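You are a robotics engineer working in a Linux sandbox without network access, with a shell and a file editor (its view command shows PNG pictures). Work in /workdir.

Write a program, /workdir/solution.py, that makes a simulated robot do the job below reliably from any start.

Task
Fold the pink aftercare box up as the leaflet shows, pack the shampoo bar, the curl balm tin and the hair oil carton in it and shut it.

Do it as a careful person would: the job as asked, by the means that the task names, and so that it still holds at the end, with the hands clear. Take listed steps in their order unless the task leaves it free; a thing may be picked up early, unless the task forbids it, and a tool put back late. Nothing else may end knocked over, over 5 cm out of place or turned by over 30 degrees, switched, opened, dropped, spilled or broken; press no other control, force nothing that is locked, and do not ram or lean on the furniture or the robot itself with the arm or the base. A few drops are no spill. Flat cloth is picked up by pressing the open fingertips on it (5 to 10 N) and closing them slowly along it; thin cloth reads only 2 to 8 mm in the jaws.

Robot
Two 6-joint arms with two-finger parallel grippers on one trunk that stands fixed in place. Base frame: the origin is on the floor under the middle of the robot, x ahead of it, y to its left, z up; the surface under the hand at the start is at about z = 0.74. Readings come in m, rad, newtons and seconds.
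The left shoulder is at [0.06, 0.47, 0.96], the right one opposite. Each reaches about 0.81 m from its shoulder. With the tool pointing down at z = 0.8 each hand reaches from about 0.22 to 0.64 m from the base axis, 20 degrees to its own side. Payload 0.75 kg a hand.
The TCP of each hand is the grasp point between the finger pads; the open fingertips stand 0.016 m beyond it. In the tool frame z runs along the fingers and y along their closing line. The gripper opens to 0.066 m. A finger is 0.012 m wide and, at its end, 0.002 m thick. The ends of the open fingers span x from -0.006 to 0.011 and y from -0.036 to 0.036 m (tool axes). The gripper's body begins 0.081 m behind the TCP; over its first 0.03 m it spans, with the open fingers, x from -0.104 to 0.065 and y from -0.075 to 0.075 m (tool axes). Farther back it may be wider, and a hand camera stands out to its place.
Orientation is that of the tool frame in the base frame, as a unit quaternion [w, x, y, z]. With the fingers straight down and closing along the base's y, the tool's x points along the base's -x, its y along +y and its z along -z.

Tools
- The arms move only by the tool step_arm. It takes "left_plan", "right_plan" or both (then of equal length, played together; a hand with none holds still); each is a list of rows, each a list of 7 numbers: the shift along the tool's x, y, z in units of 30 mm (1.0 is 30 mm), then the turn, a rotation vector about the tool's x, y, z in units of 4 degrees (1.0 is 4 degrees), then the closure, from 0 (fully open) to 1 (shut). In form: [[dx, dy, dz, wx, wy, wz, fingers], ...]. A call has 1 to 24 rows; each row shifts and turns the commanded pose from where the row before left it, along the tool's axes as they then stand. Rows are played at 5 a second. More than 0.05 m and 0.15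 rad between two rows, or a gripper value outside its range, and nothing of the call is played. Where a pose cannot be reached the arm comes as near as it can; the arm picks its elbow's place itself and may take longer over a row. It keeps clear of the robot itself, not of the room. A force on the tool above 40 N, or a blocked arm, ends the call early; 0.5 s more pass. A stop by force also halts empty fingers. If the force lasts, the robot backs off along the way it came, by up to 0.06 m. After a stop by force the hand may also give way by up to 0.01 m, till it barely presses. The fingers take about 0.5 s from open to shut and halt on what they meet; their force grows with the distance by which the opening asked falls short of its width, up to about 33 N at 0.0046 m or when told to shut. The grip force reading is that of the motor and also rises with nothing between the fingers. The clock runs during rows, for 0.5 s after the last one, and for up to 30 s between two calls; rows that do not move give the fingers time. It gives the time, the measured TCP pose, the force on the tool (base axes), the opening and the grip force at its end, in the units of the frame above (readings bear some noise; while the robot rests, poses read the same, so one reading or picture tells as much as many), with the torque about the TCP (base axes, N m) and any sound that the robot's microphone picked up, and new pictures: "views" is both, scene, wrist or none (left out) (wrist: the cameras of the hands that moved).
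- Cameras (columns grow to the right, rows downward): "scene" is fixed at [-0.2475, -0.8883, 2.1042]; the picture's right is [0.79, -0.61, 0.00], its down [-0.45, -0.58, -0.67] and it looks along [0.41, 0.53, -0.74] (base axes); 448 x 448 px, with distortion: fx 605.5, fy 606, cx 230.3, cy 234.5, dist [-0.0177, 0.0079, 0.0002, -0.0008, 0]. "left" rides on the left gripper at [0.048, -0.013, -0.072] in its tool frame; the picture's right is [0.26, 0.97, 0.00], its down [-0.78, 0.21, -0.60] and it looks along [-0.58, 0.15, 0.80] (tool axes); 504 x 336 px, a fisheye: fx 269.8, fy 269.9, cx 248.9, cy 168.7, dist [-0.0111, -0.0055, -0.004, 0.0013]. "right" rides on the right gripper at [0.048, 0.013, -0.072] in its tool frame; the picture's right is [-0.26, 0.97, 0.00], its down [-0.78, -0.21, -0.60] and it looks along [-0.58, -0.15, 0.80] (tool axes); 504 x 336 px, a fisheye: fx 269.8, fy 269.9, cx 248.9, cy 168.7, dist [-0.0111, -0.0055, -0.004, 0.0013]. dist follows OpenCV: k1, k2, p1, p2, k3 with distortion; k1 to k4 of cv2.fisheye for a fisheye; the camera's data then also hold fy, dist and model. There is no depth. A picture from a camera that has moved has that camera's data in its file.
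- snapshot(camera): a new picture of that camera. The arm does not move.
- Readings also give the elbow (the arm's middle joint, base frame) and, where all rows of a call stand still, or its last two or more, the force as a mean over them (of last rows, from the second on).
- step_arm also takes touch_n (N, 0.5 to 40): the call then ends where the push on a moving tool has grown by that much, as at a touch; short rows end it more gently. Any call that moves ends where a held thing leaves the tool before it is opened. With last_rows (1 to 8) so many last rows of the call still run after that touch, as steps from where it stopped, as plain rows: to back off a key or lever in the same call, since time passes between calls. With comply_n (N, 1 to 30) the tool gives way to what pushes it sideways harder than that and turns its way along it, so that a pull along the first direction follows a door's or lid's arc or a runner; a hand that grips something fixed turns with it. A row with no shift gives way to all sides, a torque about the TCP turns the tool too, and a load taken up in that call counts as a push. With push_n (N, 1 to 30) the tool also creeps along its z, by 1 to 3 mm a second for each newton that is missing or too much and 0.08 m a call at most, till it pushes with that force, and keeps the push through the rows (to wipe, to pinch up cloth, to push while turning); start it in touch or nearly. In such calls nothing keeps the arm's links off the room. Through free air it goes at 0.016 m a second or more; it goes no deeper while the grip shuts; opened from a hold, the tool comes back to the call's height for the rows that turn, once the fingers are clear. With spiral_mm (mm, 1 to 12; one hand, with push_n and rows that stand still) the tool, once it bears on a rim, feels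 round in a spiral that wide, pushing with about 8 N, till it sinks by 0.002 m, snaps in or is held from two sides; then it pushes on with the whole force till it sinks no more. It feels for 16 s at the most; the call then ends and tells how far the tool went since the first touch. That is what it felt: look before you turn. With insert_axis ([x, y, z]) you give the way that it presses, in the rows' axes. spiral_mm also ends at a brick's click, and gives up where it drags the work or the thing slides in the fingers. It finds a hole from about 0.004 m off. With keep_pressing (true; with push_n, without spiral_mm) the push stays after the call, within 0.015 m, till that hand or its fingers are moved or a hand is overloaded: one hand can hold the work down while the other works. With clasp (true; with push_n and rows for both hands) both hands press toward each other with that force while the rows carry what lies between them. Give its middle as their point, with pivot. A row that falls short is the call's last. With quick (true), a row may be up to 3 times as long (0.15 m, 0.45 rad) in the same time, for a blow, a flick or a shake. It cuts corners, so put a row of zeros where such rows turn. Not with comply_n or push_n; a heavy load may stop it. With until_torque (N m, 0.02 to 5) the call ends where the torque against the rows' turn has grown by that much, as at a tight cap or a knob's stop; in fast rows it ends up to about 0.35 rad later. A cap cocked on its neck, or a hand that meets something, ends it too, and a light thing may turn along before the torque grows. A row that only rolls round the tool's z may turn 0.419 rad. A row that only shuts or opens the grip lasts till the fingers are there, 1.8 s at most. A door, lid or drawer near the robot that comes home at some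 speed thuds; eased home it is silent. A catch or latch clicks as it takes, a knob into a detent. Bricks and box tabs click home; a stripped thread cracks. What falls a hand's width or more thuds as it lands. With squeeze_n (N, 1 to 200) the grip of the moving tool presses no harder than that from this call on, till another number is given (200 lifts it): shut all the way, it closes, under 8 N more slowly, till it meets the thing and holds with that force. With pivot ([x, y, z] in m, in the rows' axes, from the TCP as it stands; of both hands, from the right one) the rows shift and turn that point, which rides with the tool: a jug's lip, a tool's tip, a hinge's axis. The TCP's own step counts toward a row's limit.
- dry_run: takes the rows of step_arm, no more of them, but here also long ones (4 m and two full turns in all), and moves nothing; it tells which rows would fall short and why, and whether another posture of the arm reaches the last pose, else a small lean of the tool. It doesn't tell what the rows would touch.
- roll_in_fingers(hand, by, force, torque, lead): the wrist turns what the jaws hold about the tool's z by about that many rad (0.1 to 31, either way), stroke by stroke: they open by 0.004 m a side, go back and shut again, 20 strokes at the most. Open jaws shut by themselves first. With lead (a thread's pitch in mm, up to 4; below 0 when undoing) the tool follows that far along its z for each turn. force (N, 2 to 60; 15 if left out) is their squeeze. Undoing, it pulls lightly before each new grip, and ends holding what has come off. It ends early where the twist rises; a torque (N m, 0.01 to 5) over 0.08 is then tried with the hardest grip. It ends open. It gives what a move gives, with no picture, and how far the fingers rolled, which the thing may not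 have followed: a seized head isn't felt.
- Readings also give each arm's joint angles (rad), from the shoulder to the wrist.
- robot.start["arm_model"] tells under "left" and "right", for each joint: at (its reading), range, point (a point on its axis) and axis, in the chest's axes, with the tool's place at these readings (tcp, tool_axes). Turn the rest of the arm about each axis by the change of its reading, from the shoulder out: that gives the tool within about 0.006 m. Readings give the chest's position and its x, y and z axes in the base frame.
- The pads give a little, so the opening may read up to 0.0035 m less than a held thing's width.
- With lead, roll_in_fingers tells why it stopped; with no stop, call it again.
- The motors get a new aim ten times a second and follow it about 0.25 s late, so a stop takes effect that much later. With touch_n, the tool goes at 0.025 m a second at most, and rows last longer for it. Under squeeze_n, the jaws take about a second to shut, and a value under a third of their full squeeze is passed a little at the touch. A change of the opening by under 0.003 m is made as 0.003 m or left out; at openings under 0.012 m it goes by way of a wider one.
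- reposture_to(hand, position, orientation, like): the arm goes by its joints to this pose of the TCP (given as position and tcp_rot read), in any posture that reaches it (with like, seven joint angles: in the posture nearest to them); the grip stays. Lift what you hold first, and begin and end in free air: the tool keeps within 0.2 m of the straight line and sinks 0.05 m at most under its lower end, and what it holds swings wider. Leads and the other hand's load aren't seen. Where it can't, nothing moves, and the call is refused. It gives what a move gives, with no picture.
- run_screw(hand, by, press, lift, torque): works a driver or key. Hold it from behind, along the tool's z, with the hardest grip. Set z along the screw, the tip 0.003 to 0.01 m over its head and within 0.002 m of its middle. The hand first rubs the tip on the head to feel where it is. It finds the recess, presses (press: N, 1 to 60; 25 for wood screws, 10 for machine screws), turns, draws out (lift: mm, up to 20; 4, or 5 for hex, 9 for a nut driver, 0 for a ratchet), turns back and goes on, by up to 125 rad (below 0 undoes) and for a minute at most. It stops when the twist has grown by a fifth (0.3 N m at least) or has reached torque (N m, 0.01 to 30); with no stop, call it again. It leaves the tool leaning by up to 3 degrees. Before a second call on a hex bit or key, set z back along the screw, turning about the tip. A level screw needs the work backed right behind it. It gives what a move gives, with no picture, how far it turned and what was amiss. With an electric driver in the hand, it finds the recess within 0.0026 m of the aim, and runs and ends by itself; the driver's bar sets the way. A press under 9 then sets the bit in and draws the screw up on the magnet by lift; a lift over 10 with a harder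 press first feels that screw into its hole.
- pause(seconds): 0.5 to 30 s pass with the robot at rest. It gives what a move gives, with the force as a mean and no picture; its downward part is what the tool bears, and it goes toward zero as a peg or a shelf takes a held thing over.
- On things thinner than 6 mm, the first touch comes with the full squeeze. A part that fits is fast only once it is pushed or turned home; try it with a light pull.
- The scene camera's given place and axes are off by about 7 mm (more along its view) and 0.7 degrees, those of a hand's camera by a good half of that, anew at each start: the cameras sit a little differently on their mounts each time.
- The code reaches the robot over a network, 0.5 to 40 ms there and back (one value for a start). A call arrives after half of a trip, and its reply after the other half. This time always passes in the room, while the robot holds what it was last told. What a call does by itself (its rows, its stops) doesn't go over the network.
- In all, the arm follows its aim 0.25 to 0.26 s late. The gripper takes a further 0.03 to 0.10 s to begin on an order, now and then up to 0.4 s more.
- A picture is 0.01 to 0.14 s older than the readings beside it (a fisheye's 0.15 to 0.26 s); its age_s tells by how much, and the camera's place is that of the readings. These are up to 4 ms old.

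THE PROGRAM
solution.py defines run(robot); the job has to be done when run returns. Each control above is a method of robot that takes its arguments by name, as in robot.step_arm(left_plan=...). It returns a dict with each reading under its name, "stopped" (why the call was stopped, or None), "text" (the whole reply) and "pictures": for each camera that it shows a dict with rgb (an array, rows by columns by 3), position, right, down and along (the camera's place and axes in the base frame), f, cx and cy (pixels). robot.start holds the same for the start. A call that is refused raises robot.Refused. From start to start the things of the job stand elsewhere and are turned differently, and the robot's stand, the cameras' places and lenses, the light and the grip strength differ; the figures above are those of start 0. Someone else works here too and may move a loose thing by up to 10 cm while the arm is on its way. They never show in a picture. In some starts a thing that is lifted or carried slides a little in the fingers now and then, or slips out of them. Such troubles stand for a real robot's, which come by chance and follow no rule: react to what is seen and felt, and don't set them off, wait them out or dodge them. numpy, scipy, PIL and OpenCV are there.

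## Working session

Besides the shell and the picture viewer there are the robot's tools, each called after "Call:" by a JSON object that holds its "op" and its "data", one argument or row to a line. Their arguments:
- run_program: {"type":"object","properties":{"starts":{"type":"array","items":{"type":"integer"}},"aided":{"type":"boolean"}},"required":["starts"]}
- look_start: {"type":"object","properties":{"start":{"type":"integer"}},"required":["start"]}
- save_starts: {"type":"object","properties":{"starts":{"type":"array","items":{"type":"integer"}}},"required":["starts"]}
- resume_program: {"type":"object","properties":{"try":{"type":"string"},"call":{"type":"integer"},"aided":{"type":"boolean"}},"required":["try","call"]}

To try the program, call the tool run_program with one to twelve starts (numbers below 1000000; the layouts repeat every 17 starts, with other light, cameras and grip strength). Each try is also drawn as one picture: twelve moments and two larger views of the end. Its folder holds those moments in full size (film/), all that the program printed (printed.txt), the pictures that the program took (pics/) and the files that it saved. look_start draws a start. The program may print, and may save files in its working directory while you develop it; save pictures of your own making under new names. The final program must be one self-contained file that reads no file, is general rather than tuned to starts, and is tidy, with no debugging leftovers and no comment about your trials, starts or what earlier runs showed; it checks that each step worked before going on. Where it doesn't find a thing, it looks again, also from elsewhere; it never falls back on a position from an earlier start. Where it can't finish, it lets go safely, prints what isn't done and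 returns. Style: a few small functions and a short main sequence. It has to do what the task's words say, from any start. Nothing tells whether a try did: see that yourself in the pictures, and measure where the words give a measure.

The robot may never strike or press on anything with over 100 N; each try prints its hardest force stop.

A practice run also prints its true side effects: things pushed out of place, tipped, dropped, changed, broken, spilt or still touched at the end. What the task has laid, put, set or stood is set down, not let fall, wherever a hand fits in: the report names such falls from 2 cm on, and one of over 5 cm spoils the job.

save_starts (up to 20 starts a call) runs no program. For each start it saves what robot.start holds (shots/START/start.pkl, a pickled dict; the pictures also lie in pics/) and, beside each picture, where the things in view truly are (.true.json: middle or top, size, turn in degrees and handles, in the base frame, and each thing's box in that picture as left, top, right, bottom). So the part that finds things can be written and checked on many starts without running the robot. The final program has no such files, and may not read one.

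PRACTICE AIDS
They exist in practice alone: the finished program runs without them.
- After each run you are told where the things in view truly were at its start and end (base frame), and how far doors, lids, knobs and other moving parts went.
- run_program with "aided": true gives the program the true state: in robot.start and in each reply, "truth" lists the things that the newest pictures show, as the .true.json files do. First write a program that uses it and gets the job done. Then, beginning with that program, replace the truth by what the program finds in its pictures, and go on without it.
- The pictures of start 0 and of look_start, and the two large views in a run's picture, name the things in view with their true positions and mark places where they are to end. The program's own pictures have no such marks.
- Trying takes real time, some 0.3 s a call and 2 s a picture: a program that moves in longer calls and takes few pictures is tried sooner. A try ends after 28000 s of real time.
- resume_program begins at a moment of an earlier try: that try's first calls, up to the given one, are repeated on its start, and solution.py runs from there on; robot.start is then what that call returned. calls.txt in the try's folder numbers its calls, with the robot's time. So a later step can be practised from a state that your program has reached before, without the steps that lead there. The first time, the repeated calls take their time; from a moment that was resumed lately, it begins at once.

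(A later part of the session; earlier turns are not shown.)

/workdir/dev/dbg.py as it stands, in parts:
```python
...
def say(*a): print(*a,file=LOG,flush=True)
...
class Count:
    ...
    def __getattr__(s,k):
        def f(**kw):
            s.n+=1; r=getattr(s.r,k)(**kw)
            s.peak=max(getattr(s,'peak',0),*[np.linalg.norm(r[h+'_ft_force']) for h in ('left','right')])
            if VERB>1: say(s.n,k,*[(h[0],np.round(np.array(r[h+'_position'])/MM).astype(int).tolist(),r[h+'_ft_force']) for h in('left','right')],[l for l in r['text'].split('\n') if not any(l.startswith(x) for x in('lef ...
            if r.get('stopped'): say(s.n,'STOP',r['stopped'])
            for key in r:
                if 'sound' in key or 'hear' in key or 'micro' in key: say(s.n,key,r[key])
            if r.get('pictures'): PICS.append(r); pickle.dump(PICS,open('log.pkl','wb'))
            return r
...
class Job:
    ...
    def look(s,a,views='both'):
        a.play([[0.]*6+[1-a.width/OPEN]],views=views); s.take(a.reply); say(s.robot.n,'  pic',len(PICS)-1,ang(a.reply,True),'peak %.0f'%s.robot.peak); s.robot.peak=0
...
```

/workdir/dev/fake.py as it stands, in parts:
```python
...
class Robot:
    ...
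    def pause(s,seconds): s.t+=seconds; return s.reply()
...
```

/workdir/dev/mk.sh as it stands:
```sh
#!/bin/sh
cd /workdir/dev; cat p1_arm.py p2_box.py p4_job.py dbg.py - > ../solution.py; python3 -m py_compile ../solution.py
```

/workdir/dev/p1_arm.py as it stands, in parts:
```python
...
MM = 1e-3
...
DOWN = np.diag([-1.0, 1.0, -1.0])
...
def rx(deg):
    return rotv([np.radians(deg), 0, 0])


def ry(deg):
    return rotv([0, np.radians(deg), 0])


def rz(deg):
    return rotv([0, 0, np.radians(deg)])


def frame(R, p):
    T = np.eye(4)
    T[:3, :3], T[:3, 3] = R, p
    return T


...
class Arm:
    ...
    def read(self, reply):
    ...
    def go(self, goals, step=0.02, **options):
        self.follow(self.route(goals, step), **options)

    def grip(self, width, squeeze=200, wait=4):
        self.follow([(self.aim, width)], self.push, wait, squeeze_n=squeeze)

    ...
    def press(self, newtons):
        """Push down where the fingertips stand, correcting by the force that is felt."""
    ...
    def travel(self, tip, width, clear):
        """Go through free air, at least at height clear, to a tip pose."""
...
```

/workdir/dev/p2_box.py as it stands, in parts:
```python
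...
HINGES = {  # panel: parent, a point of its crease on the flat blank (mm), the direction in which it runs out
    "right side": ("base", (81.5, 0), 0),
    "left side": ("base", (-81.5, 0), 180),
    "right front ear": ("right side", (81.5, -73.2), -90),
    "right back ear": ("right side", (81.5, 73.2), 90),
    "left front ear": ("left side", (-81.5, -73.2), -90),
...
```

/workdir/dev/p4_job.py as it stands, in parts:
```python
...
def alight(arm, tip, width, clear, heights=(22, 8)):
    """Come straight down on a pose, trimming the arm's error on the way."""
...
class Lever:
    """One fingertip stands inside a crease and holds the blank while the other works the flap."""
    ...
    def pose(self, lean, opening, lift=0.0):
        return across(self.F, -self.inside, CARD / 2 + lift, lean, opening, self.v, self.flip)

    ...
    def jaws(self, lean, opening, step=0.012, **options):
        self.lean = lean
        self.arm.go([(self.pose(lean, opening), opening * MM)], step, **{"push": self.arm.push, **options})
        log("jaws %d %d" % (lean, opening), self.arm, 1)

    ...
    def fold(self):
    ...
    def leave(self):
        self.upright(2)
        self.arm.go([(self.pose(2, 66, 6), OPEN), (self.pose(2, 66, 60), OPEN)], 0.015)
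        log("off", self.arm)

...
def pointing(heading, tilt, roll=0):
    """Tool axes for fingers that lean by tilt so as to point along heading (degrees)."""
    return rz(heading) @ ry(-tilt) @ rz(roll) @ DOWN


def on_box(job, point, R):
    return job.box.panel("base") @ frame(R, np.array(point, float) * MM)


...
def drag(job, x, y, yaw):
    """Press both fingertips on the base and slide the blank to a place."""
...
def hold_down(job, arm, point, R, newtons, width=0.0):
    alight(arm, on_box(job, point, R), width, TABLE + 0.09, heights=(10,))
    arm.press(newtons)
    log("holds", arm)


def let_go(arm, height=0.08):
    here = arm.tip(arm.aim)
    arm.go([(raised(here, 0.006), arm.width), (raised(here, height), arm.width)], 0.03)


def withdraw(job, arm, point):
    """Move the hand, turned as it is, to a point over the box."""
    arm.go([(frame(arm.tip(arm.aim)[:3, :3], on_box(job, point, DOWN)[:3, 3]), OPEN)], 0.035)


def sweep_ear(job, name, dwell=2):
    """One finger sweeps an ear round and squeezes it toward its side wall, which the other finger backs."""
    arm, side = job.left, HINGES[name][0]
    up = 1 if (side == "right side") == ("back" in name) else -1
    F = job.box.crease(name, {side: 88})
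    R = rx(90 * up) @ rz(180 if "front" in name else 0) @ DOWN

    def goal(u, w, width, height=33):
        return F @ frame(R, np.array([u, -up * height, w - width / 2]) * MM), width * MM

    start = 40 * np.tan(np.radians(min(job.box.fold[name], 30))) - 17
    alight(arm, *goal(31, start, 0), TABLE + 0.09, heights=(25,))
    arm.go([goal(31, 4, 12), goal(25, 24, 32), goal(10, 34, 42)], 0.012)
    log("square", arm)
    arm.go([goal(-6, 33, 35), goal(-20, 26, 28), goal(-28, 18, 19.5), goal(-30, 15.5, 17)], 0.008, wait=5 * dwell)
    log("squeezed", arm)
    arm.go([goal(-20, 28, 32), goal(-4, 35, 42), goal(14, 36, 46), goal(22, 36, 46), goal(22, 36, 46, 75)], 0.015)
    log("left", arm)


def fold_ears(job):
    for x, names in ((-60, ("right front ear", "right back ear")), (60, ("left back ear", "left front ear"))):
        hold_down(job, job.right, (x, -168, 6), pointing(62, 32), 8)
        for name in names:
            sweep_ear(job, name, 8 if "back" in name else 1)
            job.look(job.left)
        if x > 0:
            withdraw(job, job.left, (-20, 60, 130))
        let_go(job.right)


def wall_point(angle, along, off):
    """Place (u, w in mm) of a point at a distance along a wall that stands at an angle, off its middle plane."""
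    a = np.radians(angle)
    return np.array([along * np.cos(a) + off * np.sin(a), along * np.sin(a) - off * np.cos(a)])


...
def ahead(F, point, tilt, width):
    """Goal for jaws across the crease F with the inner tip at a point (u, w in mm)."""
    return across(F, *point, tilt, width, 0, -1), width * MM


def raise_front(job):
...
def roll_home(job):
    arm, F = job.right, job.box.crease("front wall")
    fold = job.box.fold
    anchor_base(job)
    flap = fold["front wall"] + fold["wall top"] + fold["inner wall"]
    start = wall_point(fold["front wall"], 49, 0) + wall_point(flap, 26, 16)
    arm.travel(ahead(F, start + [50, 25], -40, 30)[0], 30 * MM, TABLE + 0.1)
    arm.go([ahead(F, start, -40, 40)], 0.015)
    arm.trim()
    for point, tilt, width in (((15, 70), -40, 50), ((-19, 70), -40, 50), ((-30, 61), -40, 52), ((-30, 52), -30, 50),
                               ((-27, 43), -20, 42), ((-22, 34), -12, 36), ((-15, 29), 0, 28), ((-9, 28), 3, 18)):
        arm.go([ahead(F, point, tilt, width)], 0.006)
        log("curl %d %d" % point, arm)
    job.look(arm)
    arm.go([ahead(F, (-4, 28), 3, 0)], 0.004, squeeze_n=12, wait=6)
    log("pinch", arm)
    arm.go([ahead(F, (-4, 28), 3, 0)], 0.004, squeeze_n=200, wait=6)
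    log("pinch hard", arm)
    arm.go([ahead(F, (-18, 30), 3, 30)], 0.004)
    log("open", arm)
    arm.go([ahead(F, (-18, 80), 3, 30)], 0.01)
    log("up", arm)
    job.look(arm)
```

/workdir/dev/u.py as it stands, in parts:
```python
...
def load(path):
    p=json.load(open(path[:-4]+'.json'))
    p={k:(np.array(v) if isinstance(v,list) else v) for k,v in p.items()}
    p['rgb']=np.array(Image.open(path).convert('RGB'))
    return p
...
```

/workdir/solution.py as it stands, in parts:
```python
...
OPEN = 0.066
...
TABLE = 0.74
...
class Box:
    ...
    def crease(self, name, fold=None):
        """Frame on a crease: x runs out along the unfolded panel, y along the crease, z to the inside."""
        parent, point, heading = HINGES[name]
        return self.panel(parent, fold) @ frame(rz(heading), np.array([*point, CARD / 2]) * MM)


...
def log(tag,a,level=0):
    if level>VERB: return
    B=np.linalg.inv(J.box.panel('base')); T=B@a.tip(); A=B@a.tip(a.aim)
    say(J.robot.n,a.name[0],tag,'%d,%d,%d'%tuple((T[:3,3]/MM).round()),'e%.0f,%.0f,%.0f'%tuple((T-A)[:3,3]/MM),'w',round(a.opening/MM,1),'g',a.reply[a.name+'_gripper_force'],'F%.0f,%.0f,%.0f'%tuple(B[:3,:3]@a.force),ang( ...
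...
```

```bash
cd /workdir/dev && ./lg
```

```text
207 r holds -61,-167,6 e-1,1,0 w 0.0 g 25.6 F-4,-6,10 (401 180 1 y0 t0) rsi:84 rfe:-4 rbe:-4 lfe:-24 lbe:-24
```

```bash
cd /workdir/dev && python3 - <<'E'
s=open('p4_job.py').read()
a=s.index('    arm, side = job.left, HINGES[name][0]\n    up = 1'); b=s.index('    start = 40 * np.tan')
s=s[:a]+'''    arm, R = job.left, pointing(-90, 12, 180)
    sx, sy = 1 if "right" in name else -1, 1 if "back" in name else -1

    def goal(u, w, width, depth=14):
        edge = np.array([sx * (83 - w + width / 2), sy * (73.2 + u), 49])
        return on_box(job, edge + depth * R[:, 2], R), width * MM

'''+s[b:]
s=s.replace("goal(22, 36, 46, 75)","goal(22, 36, 46, -30)")
open('p4_job.py','w').write(s)
E
(cat flap.txt; cat <<'E'
N0=207
def run(robot):
    job=Job(robot)
    job.right.aim=job.right.q.copy(); job.right.press(8)
    for x, names in ((-60, ("right front ear", "right back ear")), (60, ("left back ear", "left front ear"))):
        if x>0: hold_down(job, job.right, (x, -168, 6), pointing(62, 32), 8)
        for name in names:
            sweep_ear(job, name, 8 if "back" in name else 1)
            job.look(job.left)
        if x > 0:
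            withdraw(job, job.left, (-20, 60, 130))
        let_go(job.right)
    say('EARS',job.robot.n)
E
) >/dev/null; (cat flap.txt; cat <<'E'
N0=198
def run(robot):
    job=Job(robot)
    withdraw(job,job.left,(40,130,100))
    fold_ears(job)
    say('EARS',job.robot.n)
E
) | ./mk.sh; python3 fake.py 7 '((0.405,0.175,0),{"right side":84,"left side":86,"left front ear":-24,"left back ear":-24})'
```

```text
call 246 {'hands': (31, 'eye', 'rail')}
call 248 {'hands': (29, 'eye', 'rail')}
ok 251 calls 102 s
```

Call:
{"op": "resume_program", "data": {
  "try": "032_start7",
  "call": 198,
  "aided": true
}}

```text
start 7: the program crashed; ended at 380 s after 44 calls; force stops 0; side effects: care inner is still touched; picture: runs/034_start7/film.png
truly, at the start (base frame, m): pink aftercare box middle [0.379, 0.065, 0.741], turned 5.0 degrees; shampoo bar middle [0.49, -0.268, 0.754], turned 107.0 degrees; pink aftercare box inside top [0.379, 0.067, 0.743], turned 5.0 degrees; curl balm tin middle [0.414, -0.286, 0.754], turned 95.0 degrees; hair oil carton middle [0.343, -0.302, 0.754], turned 100.0 degrees; pink aftercare box left side middle [0.273, 0.056, 0.741], turned to -0.0 degrees (shut 90.0, open 0.0); pink aftercare box back wall middle [0.37, 0.166, 0.741], turned to -0.0 degrees (shut 90.0, open 0.0); pink aftercare box left back ear middle [0.265, 0.156, 0.741], turned to 0.0 degrees (shut 90.0, open 0.0); pink aftercare box front wall middle [0.388, -0.036, 0.741], turned to -0.0 degrees (shut 90.0, open 0.0); pink aftercare box right side middle [0.485, 0.075, 0.741], turned to -0.0 degrees (shut 90.0, open 0.0); pink aftercare box left front ear middle [0.283, -0.046, 0.741], turned to -0.0 degrees (shut 90.0, open 0.0); pink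 aftercare box wall top middle [0.391, -0.064, 0.741], turned to -0.0 degrees (shut 90.0, open 0.0); pink aftercare box right back ear middle [0.476, 0.175, 0.741], turned to 0.0 degrees (shut 90.0, open 0.0); goods tray middle [0.417, -0.285, 0.745], turned 103.0 degrees; pink aftercare box inner wall middle [0.393, -0.091, 0.741], turned to 0.0 degrees (shut 90.0, open 0.0); pink aftercare box right front ear middle [0.494, -0.028, 0.741], turned to -0.0 degrees (shut 90.0, open 0.0)
truly, at the end (base frame, m): pink aftercare box middle [0.33, 0.192, 0.742], turned 22.0 degrees; shampoo bar middle [0.49, -0.268, 0.754], turned 107.0 degrees; pink aftercare box inside top [0.33, 0.193, 0.743], turned 22.0 degrees; curl balm tin middle [0.414, -0.286, 0.754], turned 95.0 degrees; hair oil carton middle [0.343, -0.302, 0.754], turned 100.0 degrees; pink aftercare box inner wall middle [0.389, 0.047, 0.741], turned to 0.0 degrees (shut 90.0, open 0.0); pink aftercare box wall top middle [0.379, 0.072, 0.742], turned to -0.0 degrees (shut 90.0, open 0.0); pink aftercare box right front ear middle [0.447, 0.128, 0.766], turned to 0.2 degrees (shut 90.0, open 0.0); pink aftercare box front wall middle [0.369, 0.098, 0.742], turned to -0.0 degrees (shut 90.0, open 0.0); pink aftercare box left back ear middle [0.206, 0.247, 0.765], turned to -23.7 degrees (shut 90.0, open 0.0); pink aftercare box back wall middle [0.292, 0.285, 0.742], turned to -0.0 degrees (shut 90.0, open 0.0); pink aftercare box left side middle [0.253, 0.16, 0.766], turned to 86.1 degrees (shut 90.0, open 0.0); pink aftercare box left front ear middle [0.28, 0.063, 0.765], turned to -23.7 degrees (shut 90.0, open 0.0); pink aftercare box left lid wing middle [0.166, 0.341, 0.742], turned to 0.1 degrees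 (shut 90.0, open 0.0); pink aftercare box right side middle [0.408, 0.223, 0.766], turned to 84.6 degrees (shut 90.0, open 0.0); pink aftercare box lid middle [0.256, 0.374, 0.742], turned to 0.0 degrees (shut 90.0, open 0.0)
truly, parts that move: pink aftercare box left side turns from 90 (shut) to 0 (open) degrees: -0 at the start, -0 to 86.2 on the way, 86.1 at the end; pink aftercare box back wall turns from 90 (shut) to 0 (open) degrees: -0 at the start, -0.4 to 0.6 on the way, -0 at the end; pink aftercare box left back ear turns from 90 (shut) to 0 (open) degrees: 0 at the start, -23.7 to 0 on the way, -23.7 at the end; pink aftercare box front wall turns from 90 (shut) to 0 (open) degrees: -0 at the start, -2.5 to 0.2 on the way, -0 at the end; pink aftercare box right side turns from 90 (shut) to 0 (open) degrees: -0 at the start, -0 to 115.1 on the way, 84.6 at the end; pink aftercare box left front ear turns from 90 (shut) to 0 (open) degrees: -0 at the start, -23.7 to -0 on the way, -23.7 at the end; pink aftercare box wall top turns from 90 (shut) to 0 (open) degrees: -0 at the start, -0 to 0.7 on the way, -0 at the end; pink aftercare box right back ear turns from 90 (shut) to 0 (open) degrees: 0 at the start, -4.5 to 2.8 on the way, 1.6 at the end
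Traceback (most recent call last):
  File "solution.py", line 596, in run
    fold_ears(job)
    ~~~~~~~~~^^^^^
  File "solution.py", line 465, in fold_ears
    sweep_ear(job, name, 8 if "back" in name else 1)
    ~~~~~~~~~^^^^^^^^^^^^^^^^^^^^^^^^^^^^^^^^^^^^^^^
  File "solution.py", line 452, in sweep_ear
    alight(arm, *goal(31, start, 0), TABLE + 0.09, heights=(25,))
    ~~~~~~^^^^^^^^^^^^^^^^^^^^^^^^^^^^^^^^^^^^^^^^^^^^^^^^^^^^^^^
  File "solution.py", line 290, in alight
    arm.travel(raised(tip, 60 * MM), width, clear)
    ~~~~~~~~~~^^^^^^^^^^^^^^^^^^^^^^^^^^^^^^^^^^^^
  File "solution.py", line 221, in travel
    raise Mishap("the %s hand does not reach" % self.name)
<run_path>.Mishap: the left hand does not reach
```

```bash
cd /workdir/dev && ./lg
```

```text
207 r holds -60,-166,6 e0,2,0 w 0.0 g 25.6 F-5,-6,10 (401 181 1 y0 t0) rsi:84 rfe:-4 rbe:-4 lfe:-24 lbe:-24
212 l square 74,-85,35 e4,2,-1 w 41.3 g 0.0 F9,-6,-2 (371 190 1 y10 t1) rsi:115 lsi:86 rfe:8 fw:-2 iw:1
213 l squeezed 77,-46,33 e1,0,-3 w 16.7 g 0.1 F6,-5,-2 (360 191 1 y13 t0) rsi:88 rfe:2 fw:-0 iw:0
214 l left 71,-89,75 e1,0,-3 w 45.5 g 0.2 F4,-4,-2 (358 192 1 y14 t0) rsi:85 rfe:0
215   pic 0 (358 192 1 y14 t0) rsi:85 lsi:86 rbe:-4 lfe:-24 lbe:-24 fw:-1 peak 14
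221 l square 75,86,37 e5,5,1 w 41.4 g 0.1 F-3,3,2 (348 193 1 y17 t0) rsi:114 rbe:3
223 l squeezed 78,42,35 e2,1,-0 w 16.8 g 0.1 F-1,2,2 (344 193 1 y18 t0) rsi:96 rbe:2
224 l left 71,103,76 e1,2,-2 w 45.5 g 0.0 F0,-2,-4 (330 193 1 y22 t0) rsi:85
225   pic 1 (330 193 1 y22 t0) rsi:85 lsi:86 rbe:2 lfe:-24 peak 11
232 r holds 60,-169,6 e-0,-1,-0 w 0.0 g 25.4 F2,1,9 (330 192 1 y22 t0)
238 l square -71,78,91 e-1,-2,55 w 41.9 g 0.0 F-1,4,-1 (330 192 1 y22 t0)
240 l squeezed -78,37,93 e-2,-3,57 w 16.9 g 0.2 F1,2,-0 (330 192 1 y22 t0)
241 l left -71,101,132 e-1,0,53 w 45.9 g 0.0 F-1,-1,-4 (330 192 1 y22 t0)
242   pic 2 (330 192 1 y22 t0) rsi:85 lsi:86 lfe:-24 lbe:-24 peak 14
```

```bash
cd /workdir/dev
git -C /workdir status >/dev/null 2>&1 || (cd /workdir/dev && git init -q . 2>/dev/null; true); which git
python3 - <<'E'
s=open('p4_job.py').read()
old=open('../runs/031_start7/solution.py').read()
a=s.index('def sweep_ear'); b=s.index('def wall_point')
s=s[:a]+old[old.index('def pinch_ear'):old.index('def wall_point')]+s[b:]
open('p4_job.py','w').write(s)
E
(cat flap.txt; cat <<'E'
N0=158
VERB=1
def run(robot):
    job=Job(robot); a=job.left
    def J(L,*p,**k):
        try: L.jaws(*p,**k)
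        except Mishap as e: say('MISHAP',e); a.push=np.array([0,0,-17.])
    for name,flip in(('left side',-1),('right side',1)):
        L=Lever(a,job.box.crease(name),49.3,76,0,flip); L.inside=42
        alight(a,L.pose(1,66),OPEN,TABLE+.09); a.press(17)
        J(L,20,64,squeeze_n=200); J(L,42,54); J(L,42,24,.003)
        J(L,42,21,.002,wait=2)
        if flip<0:
            for k in range(3): a.read(job.robot.pause(seconds=10)); log('dwell',a)
        else:
            for k in range(3): J(L,42,50,.008); J(L,42,21,.006)
        J(L,42,40,.004,push=(0,0,-12))
        L.leave(); job.look(a)
    say('OVER',job.robot.n)
E
) | ./mk.sh; python3 fake.py 7 '((0.396,0.183,0),{"right side":76,"left side":76})' | tail -1
```

```text
ok 200 calls 86 swhich: no git in (/usr/local/sbin:/usr/local/bin:/usr/sbin:/usr/bin:/sbin:/bin)
```

Call:
{"op": "resume_program", "data": {
  "try": "025_start7",
  "call": 158,
  "aided": true
}}

```text
start 7: the program ran to its end; ended at 335 s after 45 calls; force stops 0; side effects: none; picture: runs/035_start7/film.png
truly, at the start (base frame, m): pink aftercare box middle [0.379, 0.065, 0.741], turned 5.0 degrees; shampoo bar middle [0.49, -0.268, 0.754], turned 107.0 degrees; pink aftercare box inside top [0.379, 0.067, 0.743], turned 5.0 degrees; curl balm tin middle [0.414, -0.286, 0.754], turned 95.0 degrees; hair oil carton middle [0.343, -0.302, 0.754], turned 100.0 degrees; pink aftercare box left side middle [0.273, 0.056, 0.741], turned to -0.0 degrees (shut 90.0, open 0.0); pink aftercare box back wall middle [0.37, 0.166, 0.741], turned to -0.0 degrees (shut 90.0, open 0.0); pink aftercare box left back ear middle [0.265, 0.156, 0.741], turned to 0.0 degrees (shut 90.0, open 0.0); pink aftercare box front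 wall middle [0.388, -0.036, 0.741], turned to -0.0 degrees (shut 90.0, open 0.0); pink aftercare box right side middle [0.485, 0.075, 0.741], turned to -0.0 degrees (shut 90.0, open 0.0); pink aftercare box left front ear middle [0.283, -0.046, 0.741], turned to -0.0 degrees (shut 90.0, open 0.0); pink aftercare box wall top middle [0.391, -0.064, 0.741], turned to -0.0 degrees (shut 90.0, open 0.0); pink aftercare box right back ear middle [0.476, 0.175, 0.741], turned to 0.0 degrees (shut 90.0, open 0.0); goods tray middle [0.417, -0.285, 0.745], turned 103.0 degrees; pink aftercare box inner wall middle [0.393, -0.091, 0.741], turned to 0.0 degrees (shut 90.0, open 0.0); pink aftercare box right front ear middle [0.494, -0.028, 0.741], turned to -0.0 degrees (shut 90.0, open 0.0)
truly, at the end (base frame, m): pink aftercare box middle [0.39, 0.182, 0.742], turned 1.0 degrees; shampoo bar middle [0.49, -0.268, 0.754], turned 107.0 degrees; pink aftercare box inside top [0.39, 0.184, 0.743], turned 1.0 degrees; curl balm tin middle [0.414, -0.286, 0.754], turned 95.0 degrees; hair oil carton middle [0.343, -0.302, 0.754], turned 100.0 degrees; pink aftercare box right side middle [0.476, 0.184, 0.766], turned to 77.9 degrees (shut 90.0, open 0.0); pink aftercare box right front ear middle [0.479, 0.082, 0.765], turned to -1.2 degrees (shut 90.0, open 0.0); pink aftercare box right back ear middle [0.474, 0.285, 0.765], turned to -1.3 degrees (shut 90.0, open 0.0); pink aftercare box front wall middle [0.392, 0.081, 0.742], turned to 0.2 degrees (shut 90.0, open 0.0); pink aftercare box back wall middle [0.387, 0.283, 0.742], turned to -0.0 degrees (shut 90.0, open 0.0); pink aftercare box wall top middle [0.393, 0.053, 0.742], turned to -0.0 degrees (shut 90.0, open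 0.0); pink aftercare box left side middle [0.304, 0.18, 0.766], turned to 80.7 degrees (shut 90.0, open 0.0); pink aftercare box inner wall middle [0.393, 0.025, 0.742], turned to -0.0 degrees (shut 90.0, open 0.0); goods tray middle [0.417, -0.285, 0.745], turned 103.0 degrees; pink aftercare box left front ear middle [0.305, 0.077, 0.765], turned to -2.9 degrees (shut 90.0, open 0.0); pink aftercare box left back ear middle [0.3, 0.28, 0.765], turned to -3.0 degrees (shut 90.0, open 0.0)
truly, parts that move: pink aftercare box left side turns from 90 (shut) to 0 (open) degrees: -0 at the start, -0 to 138.3 on the way, 80.7 at the end; pink aftercare box back wall turns from 90 (shut) to 0 (open) degrees: -0 at the start, -0 to 0.1 on the way, -0 at the end; pink aftercare box left back ear turns from 90 (shut) to 0 (open) degrees: 0 at the start, -9.7 to 0 on the way, -3 at the end; pink aftercare box front wall turns from 90 (shut) to 0 (open) degrees: -0 at the start, -0 to 0.2 on the way, 0.2 at the end; pink aftercare box right side turns from 90 (shut) to 0 (open) degrees: -0 at the start, -0 to 137.7 on the way, 77.9 at the end; pink aftercare box left front ear turns from 90 (shut) to 0 (open) degrees: -0 at the start, -9.7 to -0 on the way, -2.9 at the end; pink aftercare box wall top turns from 90 (shut) to 0 (open) degrees: -0 at the start, -0 to -0 on the way, -0 at the end; pink aftercare box right back ear turns from 90 (shut) to 0 (open) degrees: 0 at the start, -6.1 to 0 on the way, -1.3 at the end
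```

```bash
cd /workdir/dev && ./lg
```

```text
169 l jaws 20 64 -69,1,14 e0,1,-0 w 64.0 g 0.0 F-5,4,20 (397 183 0 y0 t0) rsi:75 lsi:78 lfe:-1 lbe:-1
170 l jaws 42 54 -59,1,21 e0,1,-0 w 53.1 g 0.0 F-5,3,21 (396 183 0 y0 t0) lsi:104
171 STOP stopped in row 6 (left hand): the held thing left the tool; the commanded pose is now the measured one
MISHAP stopped in row 6 (left hand): the held thing left the tool; the commanded pose is now the measured one
172 STOP stopped in row 6 (left hand): the held thing left the tool; the commanded pose is now the measured one
MISHAP stopped in row 6 (left hand): the held thing left the tool; the commanded pose is now the measured one
173 l dwell -50,-2,13 e-0,-0,0 w 22.5 g 0.9 F-3,2,3 (405 181 0 y2 t0) lsi:132 lfe:-3 lbe:-3
174 l dwell -49,-2,13 e0,-0,1 w 22.5 g 1.1 F-2,2,3 (405 181 0 y2 t0)
175 l dwell -49,-2,13 e0,-1,1 w 22.5 g 0.8 F-1,1,3 (405 181 0 y2 t0)
176 l jaws 42 40 -51,-3,16 e3,-3,-0 w 38.9 g 0.0 F2,-3,14 (408 180 0 y2 t0) lsi:112
177 l jaws 42 42 -52,-3,17 e3,-3,0 w 42.0 g 0.1 F-1,-1,9 (408 180 0 y2 t0) lsi:109
178 l upright -69,-3,4 e4,-3,0 w 63.7 g 0.0 F3,-3,8 (408 180 0 y2 t0) lsi:81
179 l off -69,-1,67 e3,-1,3 w 63.8 g 0.1 F0,0,-4 (408 181 1 y2 t0)
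180   pic 0 (408 181 1 y2 t0) rsi:75 lsi:81 lfe:-3 lbe:-3 peak 22
189 l jaws 20 64 70,1,14 e0,1,-0 w 63.0 g 0.1 F3,-1,17 (408 181 0 y2 t0) rsi:76
190 l jaws 42 54 59,2,21 e-0,2,-0 w 52.6 g 0.1 F3,0,15 (406 181 0 y2 t0) rsi:100
191 l jaws 42 24 52,4,11 e4,4,0 w 23.2 g 0.1 F6,-1,14 (406 182 0 y2 t0) rsi:135
192 l jaws 42 21 52,4,11 e4,4,1 w 21.4 g 3.9 F6,-2,15 (406 182 0 y2 t0) rsi:138 rfe:-6 rbe:-6
193 l jaws 42 50 59,4,19 e1,4,-1 w 47.7 g 0.0 F1,1,16 (403 182 0 y2 t0) rsi:101 rfe:-0 rbe:-0
194 l jaws 42 21 52,6,10 e4,6,0 w 19.7 g 2.2 F7,-1,11 (402 182 0 y2 t0) rsi:135 rfe:-1 rbe:-1
195 l jaws 42 50 59,6,19 e1,6,-0 w 48.3 g 0.0 F2,2,17 (398 182 0 y2 t0) rsi:96
196 l jaws 42 21 51,7,10 e4,7,0 w 20.9 g 0.0 F5,1,14 (396 182 0 y2 t0) rsi:126
197 l jaws 42 50 58,7,19 e0,7,-1 w 47.6 g 0.0 F2,2,18 (394 182 0 y2 t0) rsi:92
198 l jaws 42 21 52,7,9 e4,7,-1 w 18.3 g 0.1 F3,1,15 (394 182 0 y2 t0) rsi:124
199 l jaws 42 40 57,8,16 e3,8,-0 w 37.7 g 0.1 F1,2,16 (392 182 0 y2 t0) rsi:101
200 l jaws 42 41 58,8,17 e3,8,-0 w 40.2 g 0.0 F-1,4,16 (392 182 0 y2 t0) rsi:98
201 l upright 75,8,4 e2,8,-1 w 65.0 g 0.0 F-2,6,13 (390 182 0 y1 t0) rsi:78
202 l off 72,2,61 e-0,2,-3 w 65.1 g 0.0 F1,-1,-4 (390 182 1 y1 t0)
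203   pic 1 (390 182 1 y1 t0) rsi:78 lsi:81 rfe:-1 rbe:-1 lfe:-3 peak 22
OVER 203
```

```bash
cd /workdir/dev
python3 - <<'E'
s=open('p4_job.py').read()
a=s.index('def pinch_ear'); b=s.index('def fold_ears')
s=s[:a]+'''def pinch_ear(job, name):
    """Take an ear from above and turn it well past square, so that it springs back to about square."""
    arm, side, first = job.left, HINGES[name][0], job.box.fold[name]
    up = 1 if (side == "right side") == ("back" in name) else -1
    F = job.box.crease(name, {side: 88})
    roll = 180 if side == "right side" else 0
    slant = {"left front ear": 28, "right front ear": 10}.get(name, 0)

    def pose(angle, height=32):
        lean = slant * np.clip((140 - angle) / 70, 0, 1)
        R = ry(-angle) @ rx(90 * up) @ ry(-lean) @ rz(roll) @ DOWN
        return F @ frame(R, ry(-angle) @ [42 * MM, -up * height * MM, 0])

    alight(arm, pose(first), 40 * MM, TABLE + 0.09, heights=(30,))
    arm.grip(0, 15, wait=6)
    log("pinched", arm)
    arm.go([(pose(a), 0) for a in np.linspace(first, 162, 10)[1:]], 0.024)
    log("turned", arm)
    arm.go([(pose(a), 0) for a in (144, 126, 108, 92)], 0.024)
    arm.go([(pose(90), 0.016), (pose(90, 37), 0.02), (pose(90, 80), 0.03)], 0.015, squeeze_n=200)
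    log("left", arm)


'''+s[b:]
open('p4_job.py','w').write(s)
E
(cat flap.txt; cat <<'E'
N0=198
def run(robot):
    job=Job(robot)
    withdraw(job,job.left,(40,130,100))
    fold_ears(job)
    say('EARS',job.robot.n)
E
) | ./mk.sh; python3 fake.py 7 '((0.401,0.18,0),{"right side":84,"left side":86,"left front ear":-24,"left back ear":-24})'; cat /tmp/fake/log.txt
```

```text
call 248 {'hands': (23, 'rail', 'rail')}
call 249 {'hands': (26, 'rail', 'rail')}
call 250 {'hands': (27, 'rail', 'rail')}
call 251 {'hands': (33, 'rail', 'rail')}
ok 254 calls 112 s
206 r holds -60,-168,6 e-0,-0,-0 w 0.0 g 0 F0,0,8 (401 180 0 y0 t0) rsi:84 lsi:86 lfe:-24 lbe:-24
211 l pinched 83,-115,33 e-0,0,0 w 0.0 g 0 F0,0,0 (401 180 0 y0 t0)
213 l turned 70,-33,34 e-0,0,-0 w 0.0 g 0 F0,0,0 (401 180 0 y0 t0)
215 l left 42,-73,83 e-0,0,-0 w 30.0 g 0 F0,0,0 (401 180 0 y0 t0)
216   pic -1 (401 180 0 y0 t0) rsi:84 lsi:86 lfe:-24 lbe:-24 peak 8
221 l pinched 83,115,33 e-0,0,0 w 0.0 g 0 F0,0,0 (401 180 0 y0 t0)
223 l turned 70,33,34 e-0,0,-0 w 0.0 g 0 F0,0,0 (401 180 0 y0 t0)
225 l left 42,73,83 e-0,0,-0 w 30.0 g 0 F0,0,0 (401 180 0 y0 t0)
226   pic -1 (401 180 0 y0 t0) rsi:84 lsi:86 lfe:-24 lbe:-24 peak 8
232 r holds 60,-168,6 e-0,-0,-0 w 0.0 g 0 F0,0,8 (401 180 0 y0 t0)
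237 l pinched -100,112,33 e-0,0,0 w 0.0 g 0 F0,0,0 (401 180 0 y0 t0)
239 l turned -70,33,34 e-0,0,0 w 0.0 g 0 F0,0,0 (401 180 0 y0 t0)
241 l left -42,73,83 e-0,0,-0 w 30.0 g 0 F0,0,0 (401 180 0 y0 t0)
242   pic -1 (401 180 0 y0 t0) rsi:84 lsi:86 lfe:-24 lbe:-24 peak 8
247 l pinched -100,-112,33 e0,0,0 w 0.0 g 0 F0,0,0 (401 180 0 y0 t0)
249 l turned -70,-33,34 e-0,0,-0 w 0.0 g 0 F0,0,0 (401 180 0 y0 t0)
251 l left -42,-73,83 e-0,0,0 w 30.0 g 0 F0,0,0 (401 180 0 y0 t0)
252   pic -1 (401 180 0 y0 t0) rsi:84 lsi:86 lfe:-24 lbe:-24 peak 8
EARS 254
```

Call:
{"op": "resume_program", "data": {
  "try": "032_start7",
  "call": 198,
  "aided": true
}}

```text
start 7: the program ran to its end; ended at 416 s after 57 calls; force stops 0; side effects: none; picture: runs/036_start7/film.png
truly, at the start (base frame, m): pink aftercare box middle [0.379, 0.065, 0.741], turned 5.0 degrees; shampoo bar middle [0.49, -0.268, 0.754], turned 107.0 degrees; pink aftercare box inside top [0.379, 0.067, 0.743], turned 5.0 degrees; curl balm tin middle [0.414, -0.286, 0.754], turned 95.0 degrees; hair oil carton middle [0.343, -0.302, 0.754], turned 100.0 degrees; pink aftercare box left side middle [0.273, 0.056, 0.741], turned to -0.0 degrees (shut 90.0, open 0.0); pink aftercare box back wall middle [0.37, 0.166, 0.741], turned to -0.0 degrees (shut 90.0, open 0.0); pink aftercare box left back ear middle [0.265, 0.156, 0.741], turned to 0.0 degrees (shut 90.0, open 0.0); pink aftercare box front wall middle [0.388, -0.036, 0.741], turned to -0.0 degrees (shut 90.0, open 0.0); pink aftercare box right side middle [0.485, 0.075, 0.741], turned to -0.0 degrees (shut 90.0, open 0.0); pink aftercare box left front ear middle [0.283, -0.046, 0.741], turned to -0.0 degrees (shut 90.0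, open 0.0); pink aftercare box wall top middle [0.391, -0.064, 0.741], turned to -0.0 degrees (shut 90.0, open 0.0); pink aftercare box right back ear middle [0.476, 0.175, 0.741], turned to 0.0 degrees (shut 90.0, open 0.0); goods tray middle [0.417, -0.285, 0.745], turned 103.0 degrees; pink aftercare box inner wall middle [0.393, -0.091, 0.741], turned to 0.0 degrees (shut 90.0, open 0.0); pink aftercare box right front ear middle [0.494, -0.028, 0.741], turned to -0.0 degrees (shut 90.0, open 0.0)
truly, at the end (base frame, m): pink aftercare box middle [0.402, 0.177, 0.742], turned -1.0 degrees; shampoo bar middle [0.49, -0.268, 0.754], turned 107.0 degrees; pink aftercare box inside top [0.402, 0.179, 0.743], turned -1.0 degrees; curl balm tin middle [0.414, -0.286, 0.754], turned 95.0 degrees; hair oil carton middle [0.343, -0.302, 0.754], turned 100.0 degrees; pink aftercare box right front ear middle [0.456, 0.099, 0.768], turned to 81.1 degrees (shut 90.0, open 0.0); pink aftercare box inner wall middle [0.399, 0.021, 0.741], turned to 0.0 degrees (shut 90.0, open 0.0); pink aftercare box left back ear middle [0.348, 0.255, 0.768], turned to 82.2 degrees (shut 90.0, open 0.0); pink aftercare box wall top middle [0.4, 0.048, 0.742], turned to -0.0 degrees (shut 90.0, open 0.0); pink aftercare box front wall middle [0.4, 0.076, 0.742], turned to 0.0 degrees (shut 90.0, open 0.0); pink aftercare box right back ear middle [0.46, 0.253, 0.768], turned to 82.9 degrees (shut 90.0, open 0.0); pink aftercare box left side middle [0.319, 0.179, 0.766], turned to 85.3 degrees (shut 90.0, open 0.0); pink aftercare box back wall middle [0.404, 0.279, 0.742], turned to -0.0 degrees (shut 90.0, open 0.0); pink aftercare box left front ear middle [0.346, 0.101, 0.768], turned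 to 80.6 degrees (shut 90.0, open 0.0); pink aftercare box right side middle [0.486, 0.176, 0.766], turned to 84.9 degrees (shut 90.0, open 0.0); pink aftercare box lid middle [0.406, 0.375, 0.741], turned to 0.0 degrees (shut 90.0, open 0.0)
truly, parts that move: pink aftercare box left side turns from 90 (shut) to 0 (open) degrees: -0 at the start, -0 to 92 on the way, 85.3 at the end; pink aftercare box back wall turns from 90 (shut) to 0 (open) degrees: -0 at the start, -1.1 to 1.1 on the way, -0 at the end; pink aftercare box left back ear turns from 90 (shut) to 0 (open) degrees: 0 at the start, -24.4 to 160.9 on the way, 82.2 at the end; pink aftercare box front wall turns from 90 (shut) to 0 (open) degrees: -0 at the start, -3.7 to 0.7 on the way, 0 at the end; pink aftercare box right side turns from 90 (shut) to 0 (open) degrees: -0 at the start, -0 to 92.1 on the way, 84.9 at the end; pink aftercare box left front ear turns from 90 (shut) to 0 (open) degrees: -0 at the start, -23.7 to 156.5 on the way, 80.6 at the end; pink aftercare box wall top turns from 90 (shut) to 0 (open) degrees: -0 at the start, -0 to 0.8 on the way, -0 at the end; pink aftercare box right back ear turns from 90 (shut) to 0 (open) degrees: 0 at the start, -4.5 to 159.7 on the way, 82.9 at the end
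```

```bash
cd /workdir/dev && ./lg
```

```text
207 r holds -60,-167,6 e0,1,0 w 0.0 g 25.2 F-3,-4,11 (401 181 1 y0 t0) rsi:84 rfe:-4 rbe:-4 lfe:-24 lbe:-24
212 l pinched 86,-113,31 e0,2,-2 w 2.1 g 17.1 F3,-1,3 (399 182 1 y1 t0) rsi:88 lsi:86 rfe:-3
214 l turned 71,-31,33 e1,2,-1 w 2.2 g 16.3 F-5,4,0 (407 180 2 y-2 t1) rsi:90 rfe:158 fw:-3 iw:1
216 l left 42,-73,81 e-0,0,-2 w 30.0 g 0.1 F-0,-0,-3 (405 181 1 y-1 t0) rsi:83 rfe:81 fw:0 iw:0
217   pic 0 (405 181 1 y-1 t0) rsi:83 lsi:86 rfe:81 rbe:-4 lfe:-24 lbe:-24 peak 14
222 l pinched 85,116,32 e-1,0,-1 w 2.1 g 17.2 F-0,0,1 (405 181 1 y-1 t0) rsi:87
224 l turned 70,34,34 e0,1,0 w 2.2 g 16.5 F-4,2,0 (407 181 1 y-1 t0) rbe:160
226 l left 42,73,82 e-0,-1,-1 w 30.0 g 0.1 F1,-0,-4 (405 181 1 y-1 t0) rsi:85 rbe:83
227   pic 1 (405 181 1 y-1 t0) rsi:85 lsi:86 rfe:81 rbe:83 lfe:-24 lbe:-24 peak 13
233 r holds 61,-169,6 e1,-1,-0 w 0.0 g 25.6 F3,2,8 (404 179 1 y-1 t0)
238 l pinched -101,112,31 e-1,1,-2 w 2.1 g 17.3 F-0,-0,4 (406 180 1 y-1 t0)
240 l turned -69,31,34 e0,-2,0 w 2.1 g 17.9 F4,-3,-4 (405 180 2 y-1 t0) lbe:161
242 l left -41,75,80 e1,1,-3 w 30.1 g 0.1 F0,1,-3 (404 179 1 y-1 t0) lbe:82
243   pic 2 (404 179 1 y-1 t0) rsi:85 lsi:87 rfe:81 rbe:83 lbe:82 peak 11
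248 l pinched -101,-111,28 e-1,1,-5 w 2.1 g 17.4 F-2,2,1 (404 179 1 y-1 t0) lsi:87
250 l turned -70,-38,32 e-0,-5,-2 w 2.2 g 16.6 F5,-7,-3 (401 178 2 y0 t1) lfe:156 fw:-4 iw:2 bw:1
252 l left -43,-74,82 e-0,-1,-1 w 29.5 g 0.1 F1,-1,-4 (403 179 1 y-1 t0) lsi:85 lfe:81 fw:0 iw:0 bw:-0
253   pic 3 (403 179 1 y-1 t0) rsi:85 lsi:85 rfe:81 rbe:83 lfe:81 lbe:82 peak 12
EARS 255
```

```bash
cd /workdir/dev
sed -n '/^N0=/,$p' ../runs/031_start7/solution.py; python3 - <<'E'
import pickle
L=pickle.load(open('/workdir/runs/036_start7/log.pkl','rb'))
print(L[-1].keys()); print(L[-1]['text'][:1500])
E
```

```text
N0=232
def run(robot):
    job=Job(robot); a=job.left; b=job.right
    F=job.box.crease('wall top')@frame(np.eye(3),[3.45*MM,0,0])
    Lever(a,F,50,0,0,-1,24).run(False); job.look(a)
    raise_front(job); job.look(b)
    b.travel(frame(pointing(30,10),[.27,-.36,.9]),OPEN,.9)
    drag(job,.335,.075,0); job.look(a)
    say('DRAGGED',job.robot.n)
    roll_home(job)
dict_keys(['stopped', 'text', 'time_s', 'left_position', 'left_tcp_rot', 'left_ft_force', 'left_mean force', 'left_wrist_torque', 'left_width', 'left_gripper_force', 'left_joint angles', 'left_elbow', 'right_position', 'right_tcp_rot', 'right_ft_force', 'right_mean force', 'right_wrist_torque', 'right_width', 'right_gripper_force', 'right_joint angles', 'right_elbow', "left joints allow a turn about the tool's z of", 'chest position', 'chest axes', 'truth', 'pictures'])
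time_s: 412.7
left_position: [0.3525, 0.1061, 0.8372]
left_tcp_rot: [0.172, -0.008, 0.985, -0.025]
left_ft_force: [1.1, 0.0, -3.9]
left_mean force: [0.45, -0.35, -3.68]
left_wrist_torque: [-0.13, -0.09, -0.03]
left_width: 0.0295
left_gripper_force: 0.0
left_joint angles: [1.005, 0.436, 0.0, 1.784, -0.401, 0.73, 1.297]
left_elbow: [0.1571, 0.3172, 1.2071]
right_position: [0.4655, 0.0019, 0.7669]
right_tcp_rot: [0.242, -0.449, 0.845, 0.158]
right_ft_force: [1.0, 0.8, 9.5]
right_mean force: [1.1, 0.43, 10.18]
right_wrist_torque: [0.01, -0.04, -0.04]
right_width: 0.0
right_gripper_force: 25.8
right_joint angles: [0.817, 0.878, 0.0, 1.307, 0.349, 0.407, -0.442]
right_elbow: [0.2439, -0.274, 1.1059]
left joints allow a turn about the tool's z of: [4.363, -1.745]
chest position: [-0.0001, -0.0001, 0.96]
chest axes: [[1.0, 0.0, 0.0001], [0.0, 1.0, 0.0], [-0.0001, 0.0, 1.0]]
```

```bash
cd /workdir/dev && python3 - <<'E'
s=open('dbg.py').read()
s=s.replace("if 'sound' in key or 'hear' in key or 'micro' in key: say(s.n,key,r[key])","if not key.startswith(('stopped','text','time','left','right','chest','truth','pictures','arm_model')): say(s.n,'KEY',key,r[key])")
s=s.replace("            if r.get('pictures')","            for l in r['text'].split('\\n'):\n                if 'click' in l or 'thud' in l or 'sound' in l: say(s.n,'TEXT',l[:200])\n            if r.get('pictures')")
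open('dbg.py','w').write(s)
s=open('p4_job.py').read()
a=s.index('    job.look(arm)\n    arm.go([ahead(F, (-4, 28)')
s=s[:a]+'''    job.look(arm)
    say("CURLED", job.robot.n)
    arm.go([ahead(F, (-4, 28), 3, 0)], 0.004, squeeze_n=12, wait=6)
    log("pinch", arm)
    arm.go([ahead(F, (-4, 24), 3, 0)], 0.004, squeeze_n=200, wait=6)
    log("pinch hard", arm)
    arm.go([ahead(F, (-18, 28), 3, 30)], 0.004)
    log("open", arm)
    arm.go([ahead(F, (-18, 80), 3, 30)], 0.01)
    log("up", arm)
    job.look(arm)
'''
open('p4_job.py','w').write(s)
E
(cat flap.txt; cat <<'E'
N0=255
def run(robot):
    job=Job(robot); a=job.left; b=job.right
    b.travel(frame(pointing(30,10),[.33,-.25,.9]),OPEN,.86)
    F=job.box.crease('wall top')@frame(np.eye(3),[3.45*MM,0,0])
    Lever(a,F,50,0,0,-1,24).run(False); job.look(a)
    say('LIFTED',job.robot.n)
    raise_front(job); job.look(b)
    b.travel(frame(pointing(30,10),[.27,-.36,.9]),OPEN,.9)
    drag(job,.335,.075,0); job.look(a)
    say('DRAGGED',job.robot.n)
    roll_home(job)
E
) | ./mk.sh; python3 fake.py 7 '((0.403,0.179,0),{"right side":85,"left side":85,"left front ear":82,"left back ear":82,"right front ear":82,"right back ear":82})'
```

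```text
Traceback (most recent call last):
  File "/workdir/dev/fake.py", line 69, in <module>
    G['run'](r); print('ok',r.n,'calls',round(r.t),'s')
    ~~~~~~~~^^^
  File "/workdir/solution.py", line 610, in run
    roll_home(job)
    ~~~~~~~~~^^^^^
  File "/workdir/solution.py", line 522, in roll_home
    arm.go([ahead(F, point, tilt, width)], 0.006)
    ~~~~~~^^^^^^^^^^^^^^^^^^^^^^^^^^^^^^^^^^^^^^^
  File "/workdir/solution.py", line 181, in go
    self.follow(self.route(goals, step), **options)
                ~~~~~~~~~~^^^^^^^^^^^^^
  File "/workdir/solution.py", line 169, in route
    raise Mishap("the %s hand does not reach" % self.name)
<run_path>.Mishap: the right hand does not reach
```

Call:
{"op": "resume_program", "data": {
  "try": "036_start7",
  "call": 255,
  "aided": true
}}

```text
start 7: the program ran to its end; ended at 544 s after 87 calls; force stops 0; side effects: care is still touched; care inner is still touched; care right back ear is still touched; picture: runs/037_start7/film.png
truly, at the start (base frame, m): pink aftercare box middle [0.379, 0.065, 0.741], turned 5.0 degrees; shampoo bar middle [0.49, -0.268, 0.754], turned 107.0 degrees; pink aftercare box inside top [0.379, 0.067, 0.743], turned 5.0 degrees; curl balm tin middle [0.414, -0.286, 0.754], turned 95.0 degrees; hair oil carton middle [0.343, -0.302, 0.754], turned 100.0 degrees; pink aftercare box left side middle [0.273, 0.056, 0.741], turned to -0.0 degrees (shut 90.0, open 0.0); pink aftercare box back wall middle [0.37, 0.166, 0.741], turned to -0.0 degrees (shut 90.0, open 0.0); pink aftercare box left back ear middle [0.265, 0.156, 0.741], turned to 0.0 degrees (shut 90.0, open 0.0); pink aftercare box front wall middle [0.388, -0.036, 0.741], turned to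 -0.0 degrees (shut 90.0, open 0.0); pink aftercare box right side middle [0.485, 0.075, 0.741], turned to -0.0 degrees (shut 90.0, open 0.0); pink aftercare box left front ear middle [0.283, -0.046, 0.741], turned to -0.0 degrees (shut 90.0, open 0.0); pink aftercare box wall top middle [0.391, -0.064, 0.741], turned to -0.0 degrees (shut 90.0, open 0.0); pink aftercare box right back ear middle [0.476, 0.175, 0.741], turned to 0.0 degrees (shut 90.0, open 0.0); goods tray middle [0.417, -0.285, 0.745], turned 103.0 degrees; pink aftercare box inner wall middle [0.393, -0.091, 0.741], turned to 0.0 degrees (shut 90.0, open 0.0); pink aftercare box right front ear middle [0.494, -0.028, 0.741], turned to -0.0 degrees (shut 90.0, open 0.0)
truly, at the end (base frame, m): pink aftercare box middle [0.345, 0.084, 0.741], turned -4.0 degrees; shampoo bar middle [0.49, -0.268, 0.754], turned 107.0 degrees; pink aftercare box inside top [0.346, 0.086, 0.743], turned -4.0 degrees; curl balm tin middle [0.414, -0.286, 0.754], turned 95.0 degrees; hair oil carton middle [0.343, -0.302, 0.754], turned 100.0 degrees; pink aftercare box inner wall middle [0.341, 0.016, 0.808], turned to 9.1 degrees (shut 90.0, open 0.0); pink aftercare box wall top middle [0.339, -0.005, 0.79], turned to 61.9 degrees (shut 90.0, open 0.0); pink aftercare box back wall middle [0.352, 0.185, 0.742], turned to 0.1 degrees (shut 90.0, open 0.0); pink aftercare box right back ear middle [0.405, 0.157, 0.766], turned to 82.4 degrees (shut 90.0, open 0.0); pink aftercare box left back ear middle [0.295, 0.165, 0.767], turned to 81.8 degrees (shut 90.0, open 0.0); pink aftercare box front wall middle [0.34, 0.0, 0.765], turned to 71.1 degrees (shut 90.0, open 0.0); pink aftercare box right front ear middle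 [0.393, 0.007, 0.766], turned to 88.5 degrees (shut 90.0, open 0.0); pink aftercare box left front ear middle [0.287, 0.014, 0.767], turned to 87.7 degrees (shut 90.0, open 0.0); pink aftercare box right side middle [0.427, 0.079, 0.766], turned to 89.9 degrees (shut 90.0, open 0.0); pink aftercare box left side middle [0.263, 0.09, 0.766], turned to 87.5 degrees (shut 90.0, open 0.0); pink aftercare box lid middle [0.359, 0.281, 0.742], turned to -0.1 degrees (shut 90.0, open 0.0)
truly, parts that move: pink aftercare box left side turns from 90 (shut) to 0 (open) degrees: -0 at the start, -0 to 92 on the way, 87.5 at the end; pink aftercare box back wall turns from 90 (shut) to 0 (open) degrees: -0 at the start, -1.1 to 1.1 on the way, 0.1 at the end; pink aftercare box left back ear turns from 90 (shut) to 0 (open) degrees: 0 at the start, -24.4 to 160.9 on the way, 81.8 at the end; pink aftercare box front wall turns from 90 (shut) to 0 (open) degrees: -0 at the start, -3.7 to 94.4 on the way, 71.1 at the end; pink aftercare box right side turns from 90 (shut) to 0 (open) degrees: -0 at the start, -0 to 92.1 on the way, 89.9 at the end; pink aftercare box left front ear turns from 90 (shut) to 0 (open) degrees: -0 at the start, -23.7 to 156.5 on the way, 87.7 at the end; pink aftercare box wall top turns from 90 (shut) to 0 (open) degrees: -0 at the start, -0 to 94.3 on the way, 61.9 at the end; pink aftercare box right back ear turns from 90 (shut) to 0 (open) degrees: 0 at the start, -4.5 to 159.7 on the way, 82.4 at the end
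```

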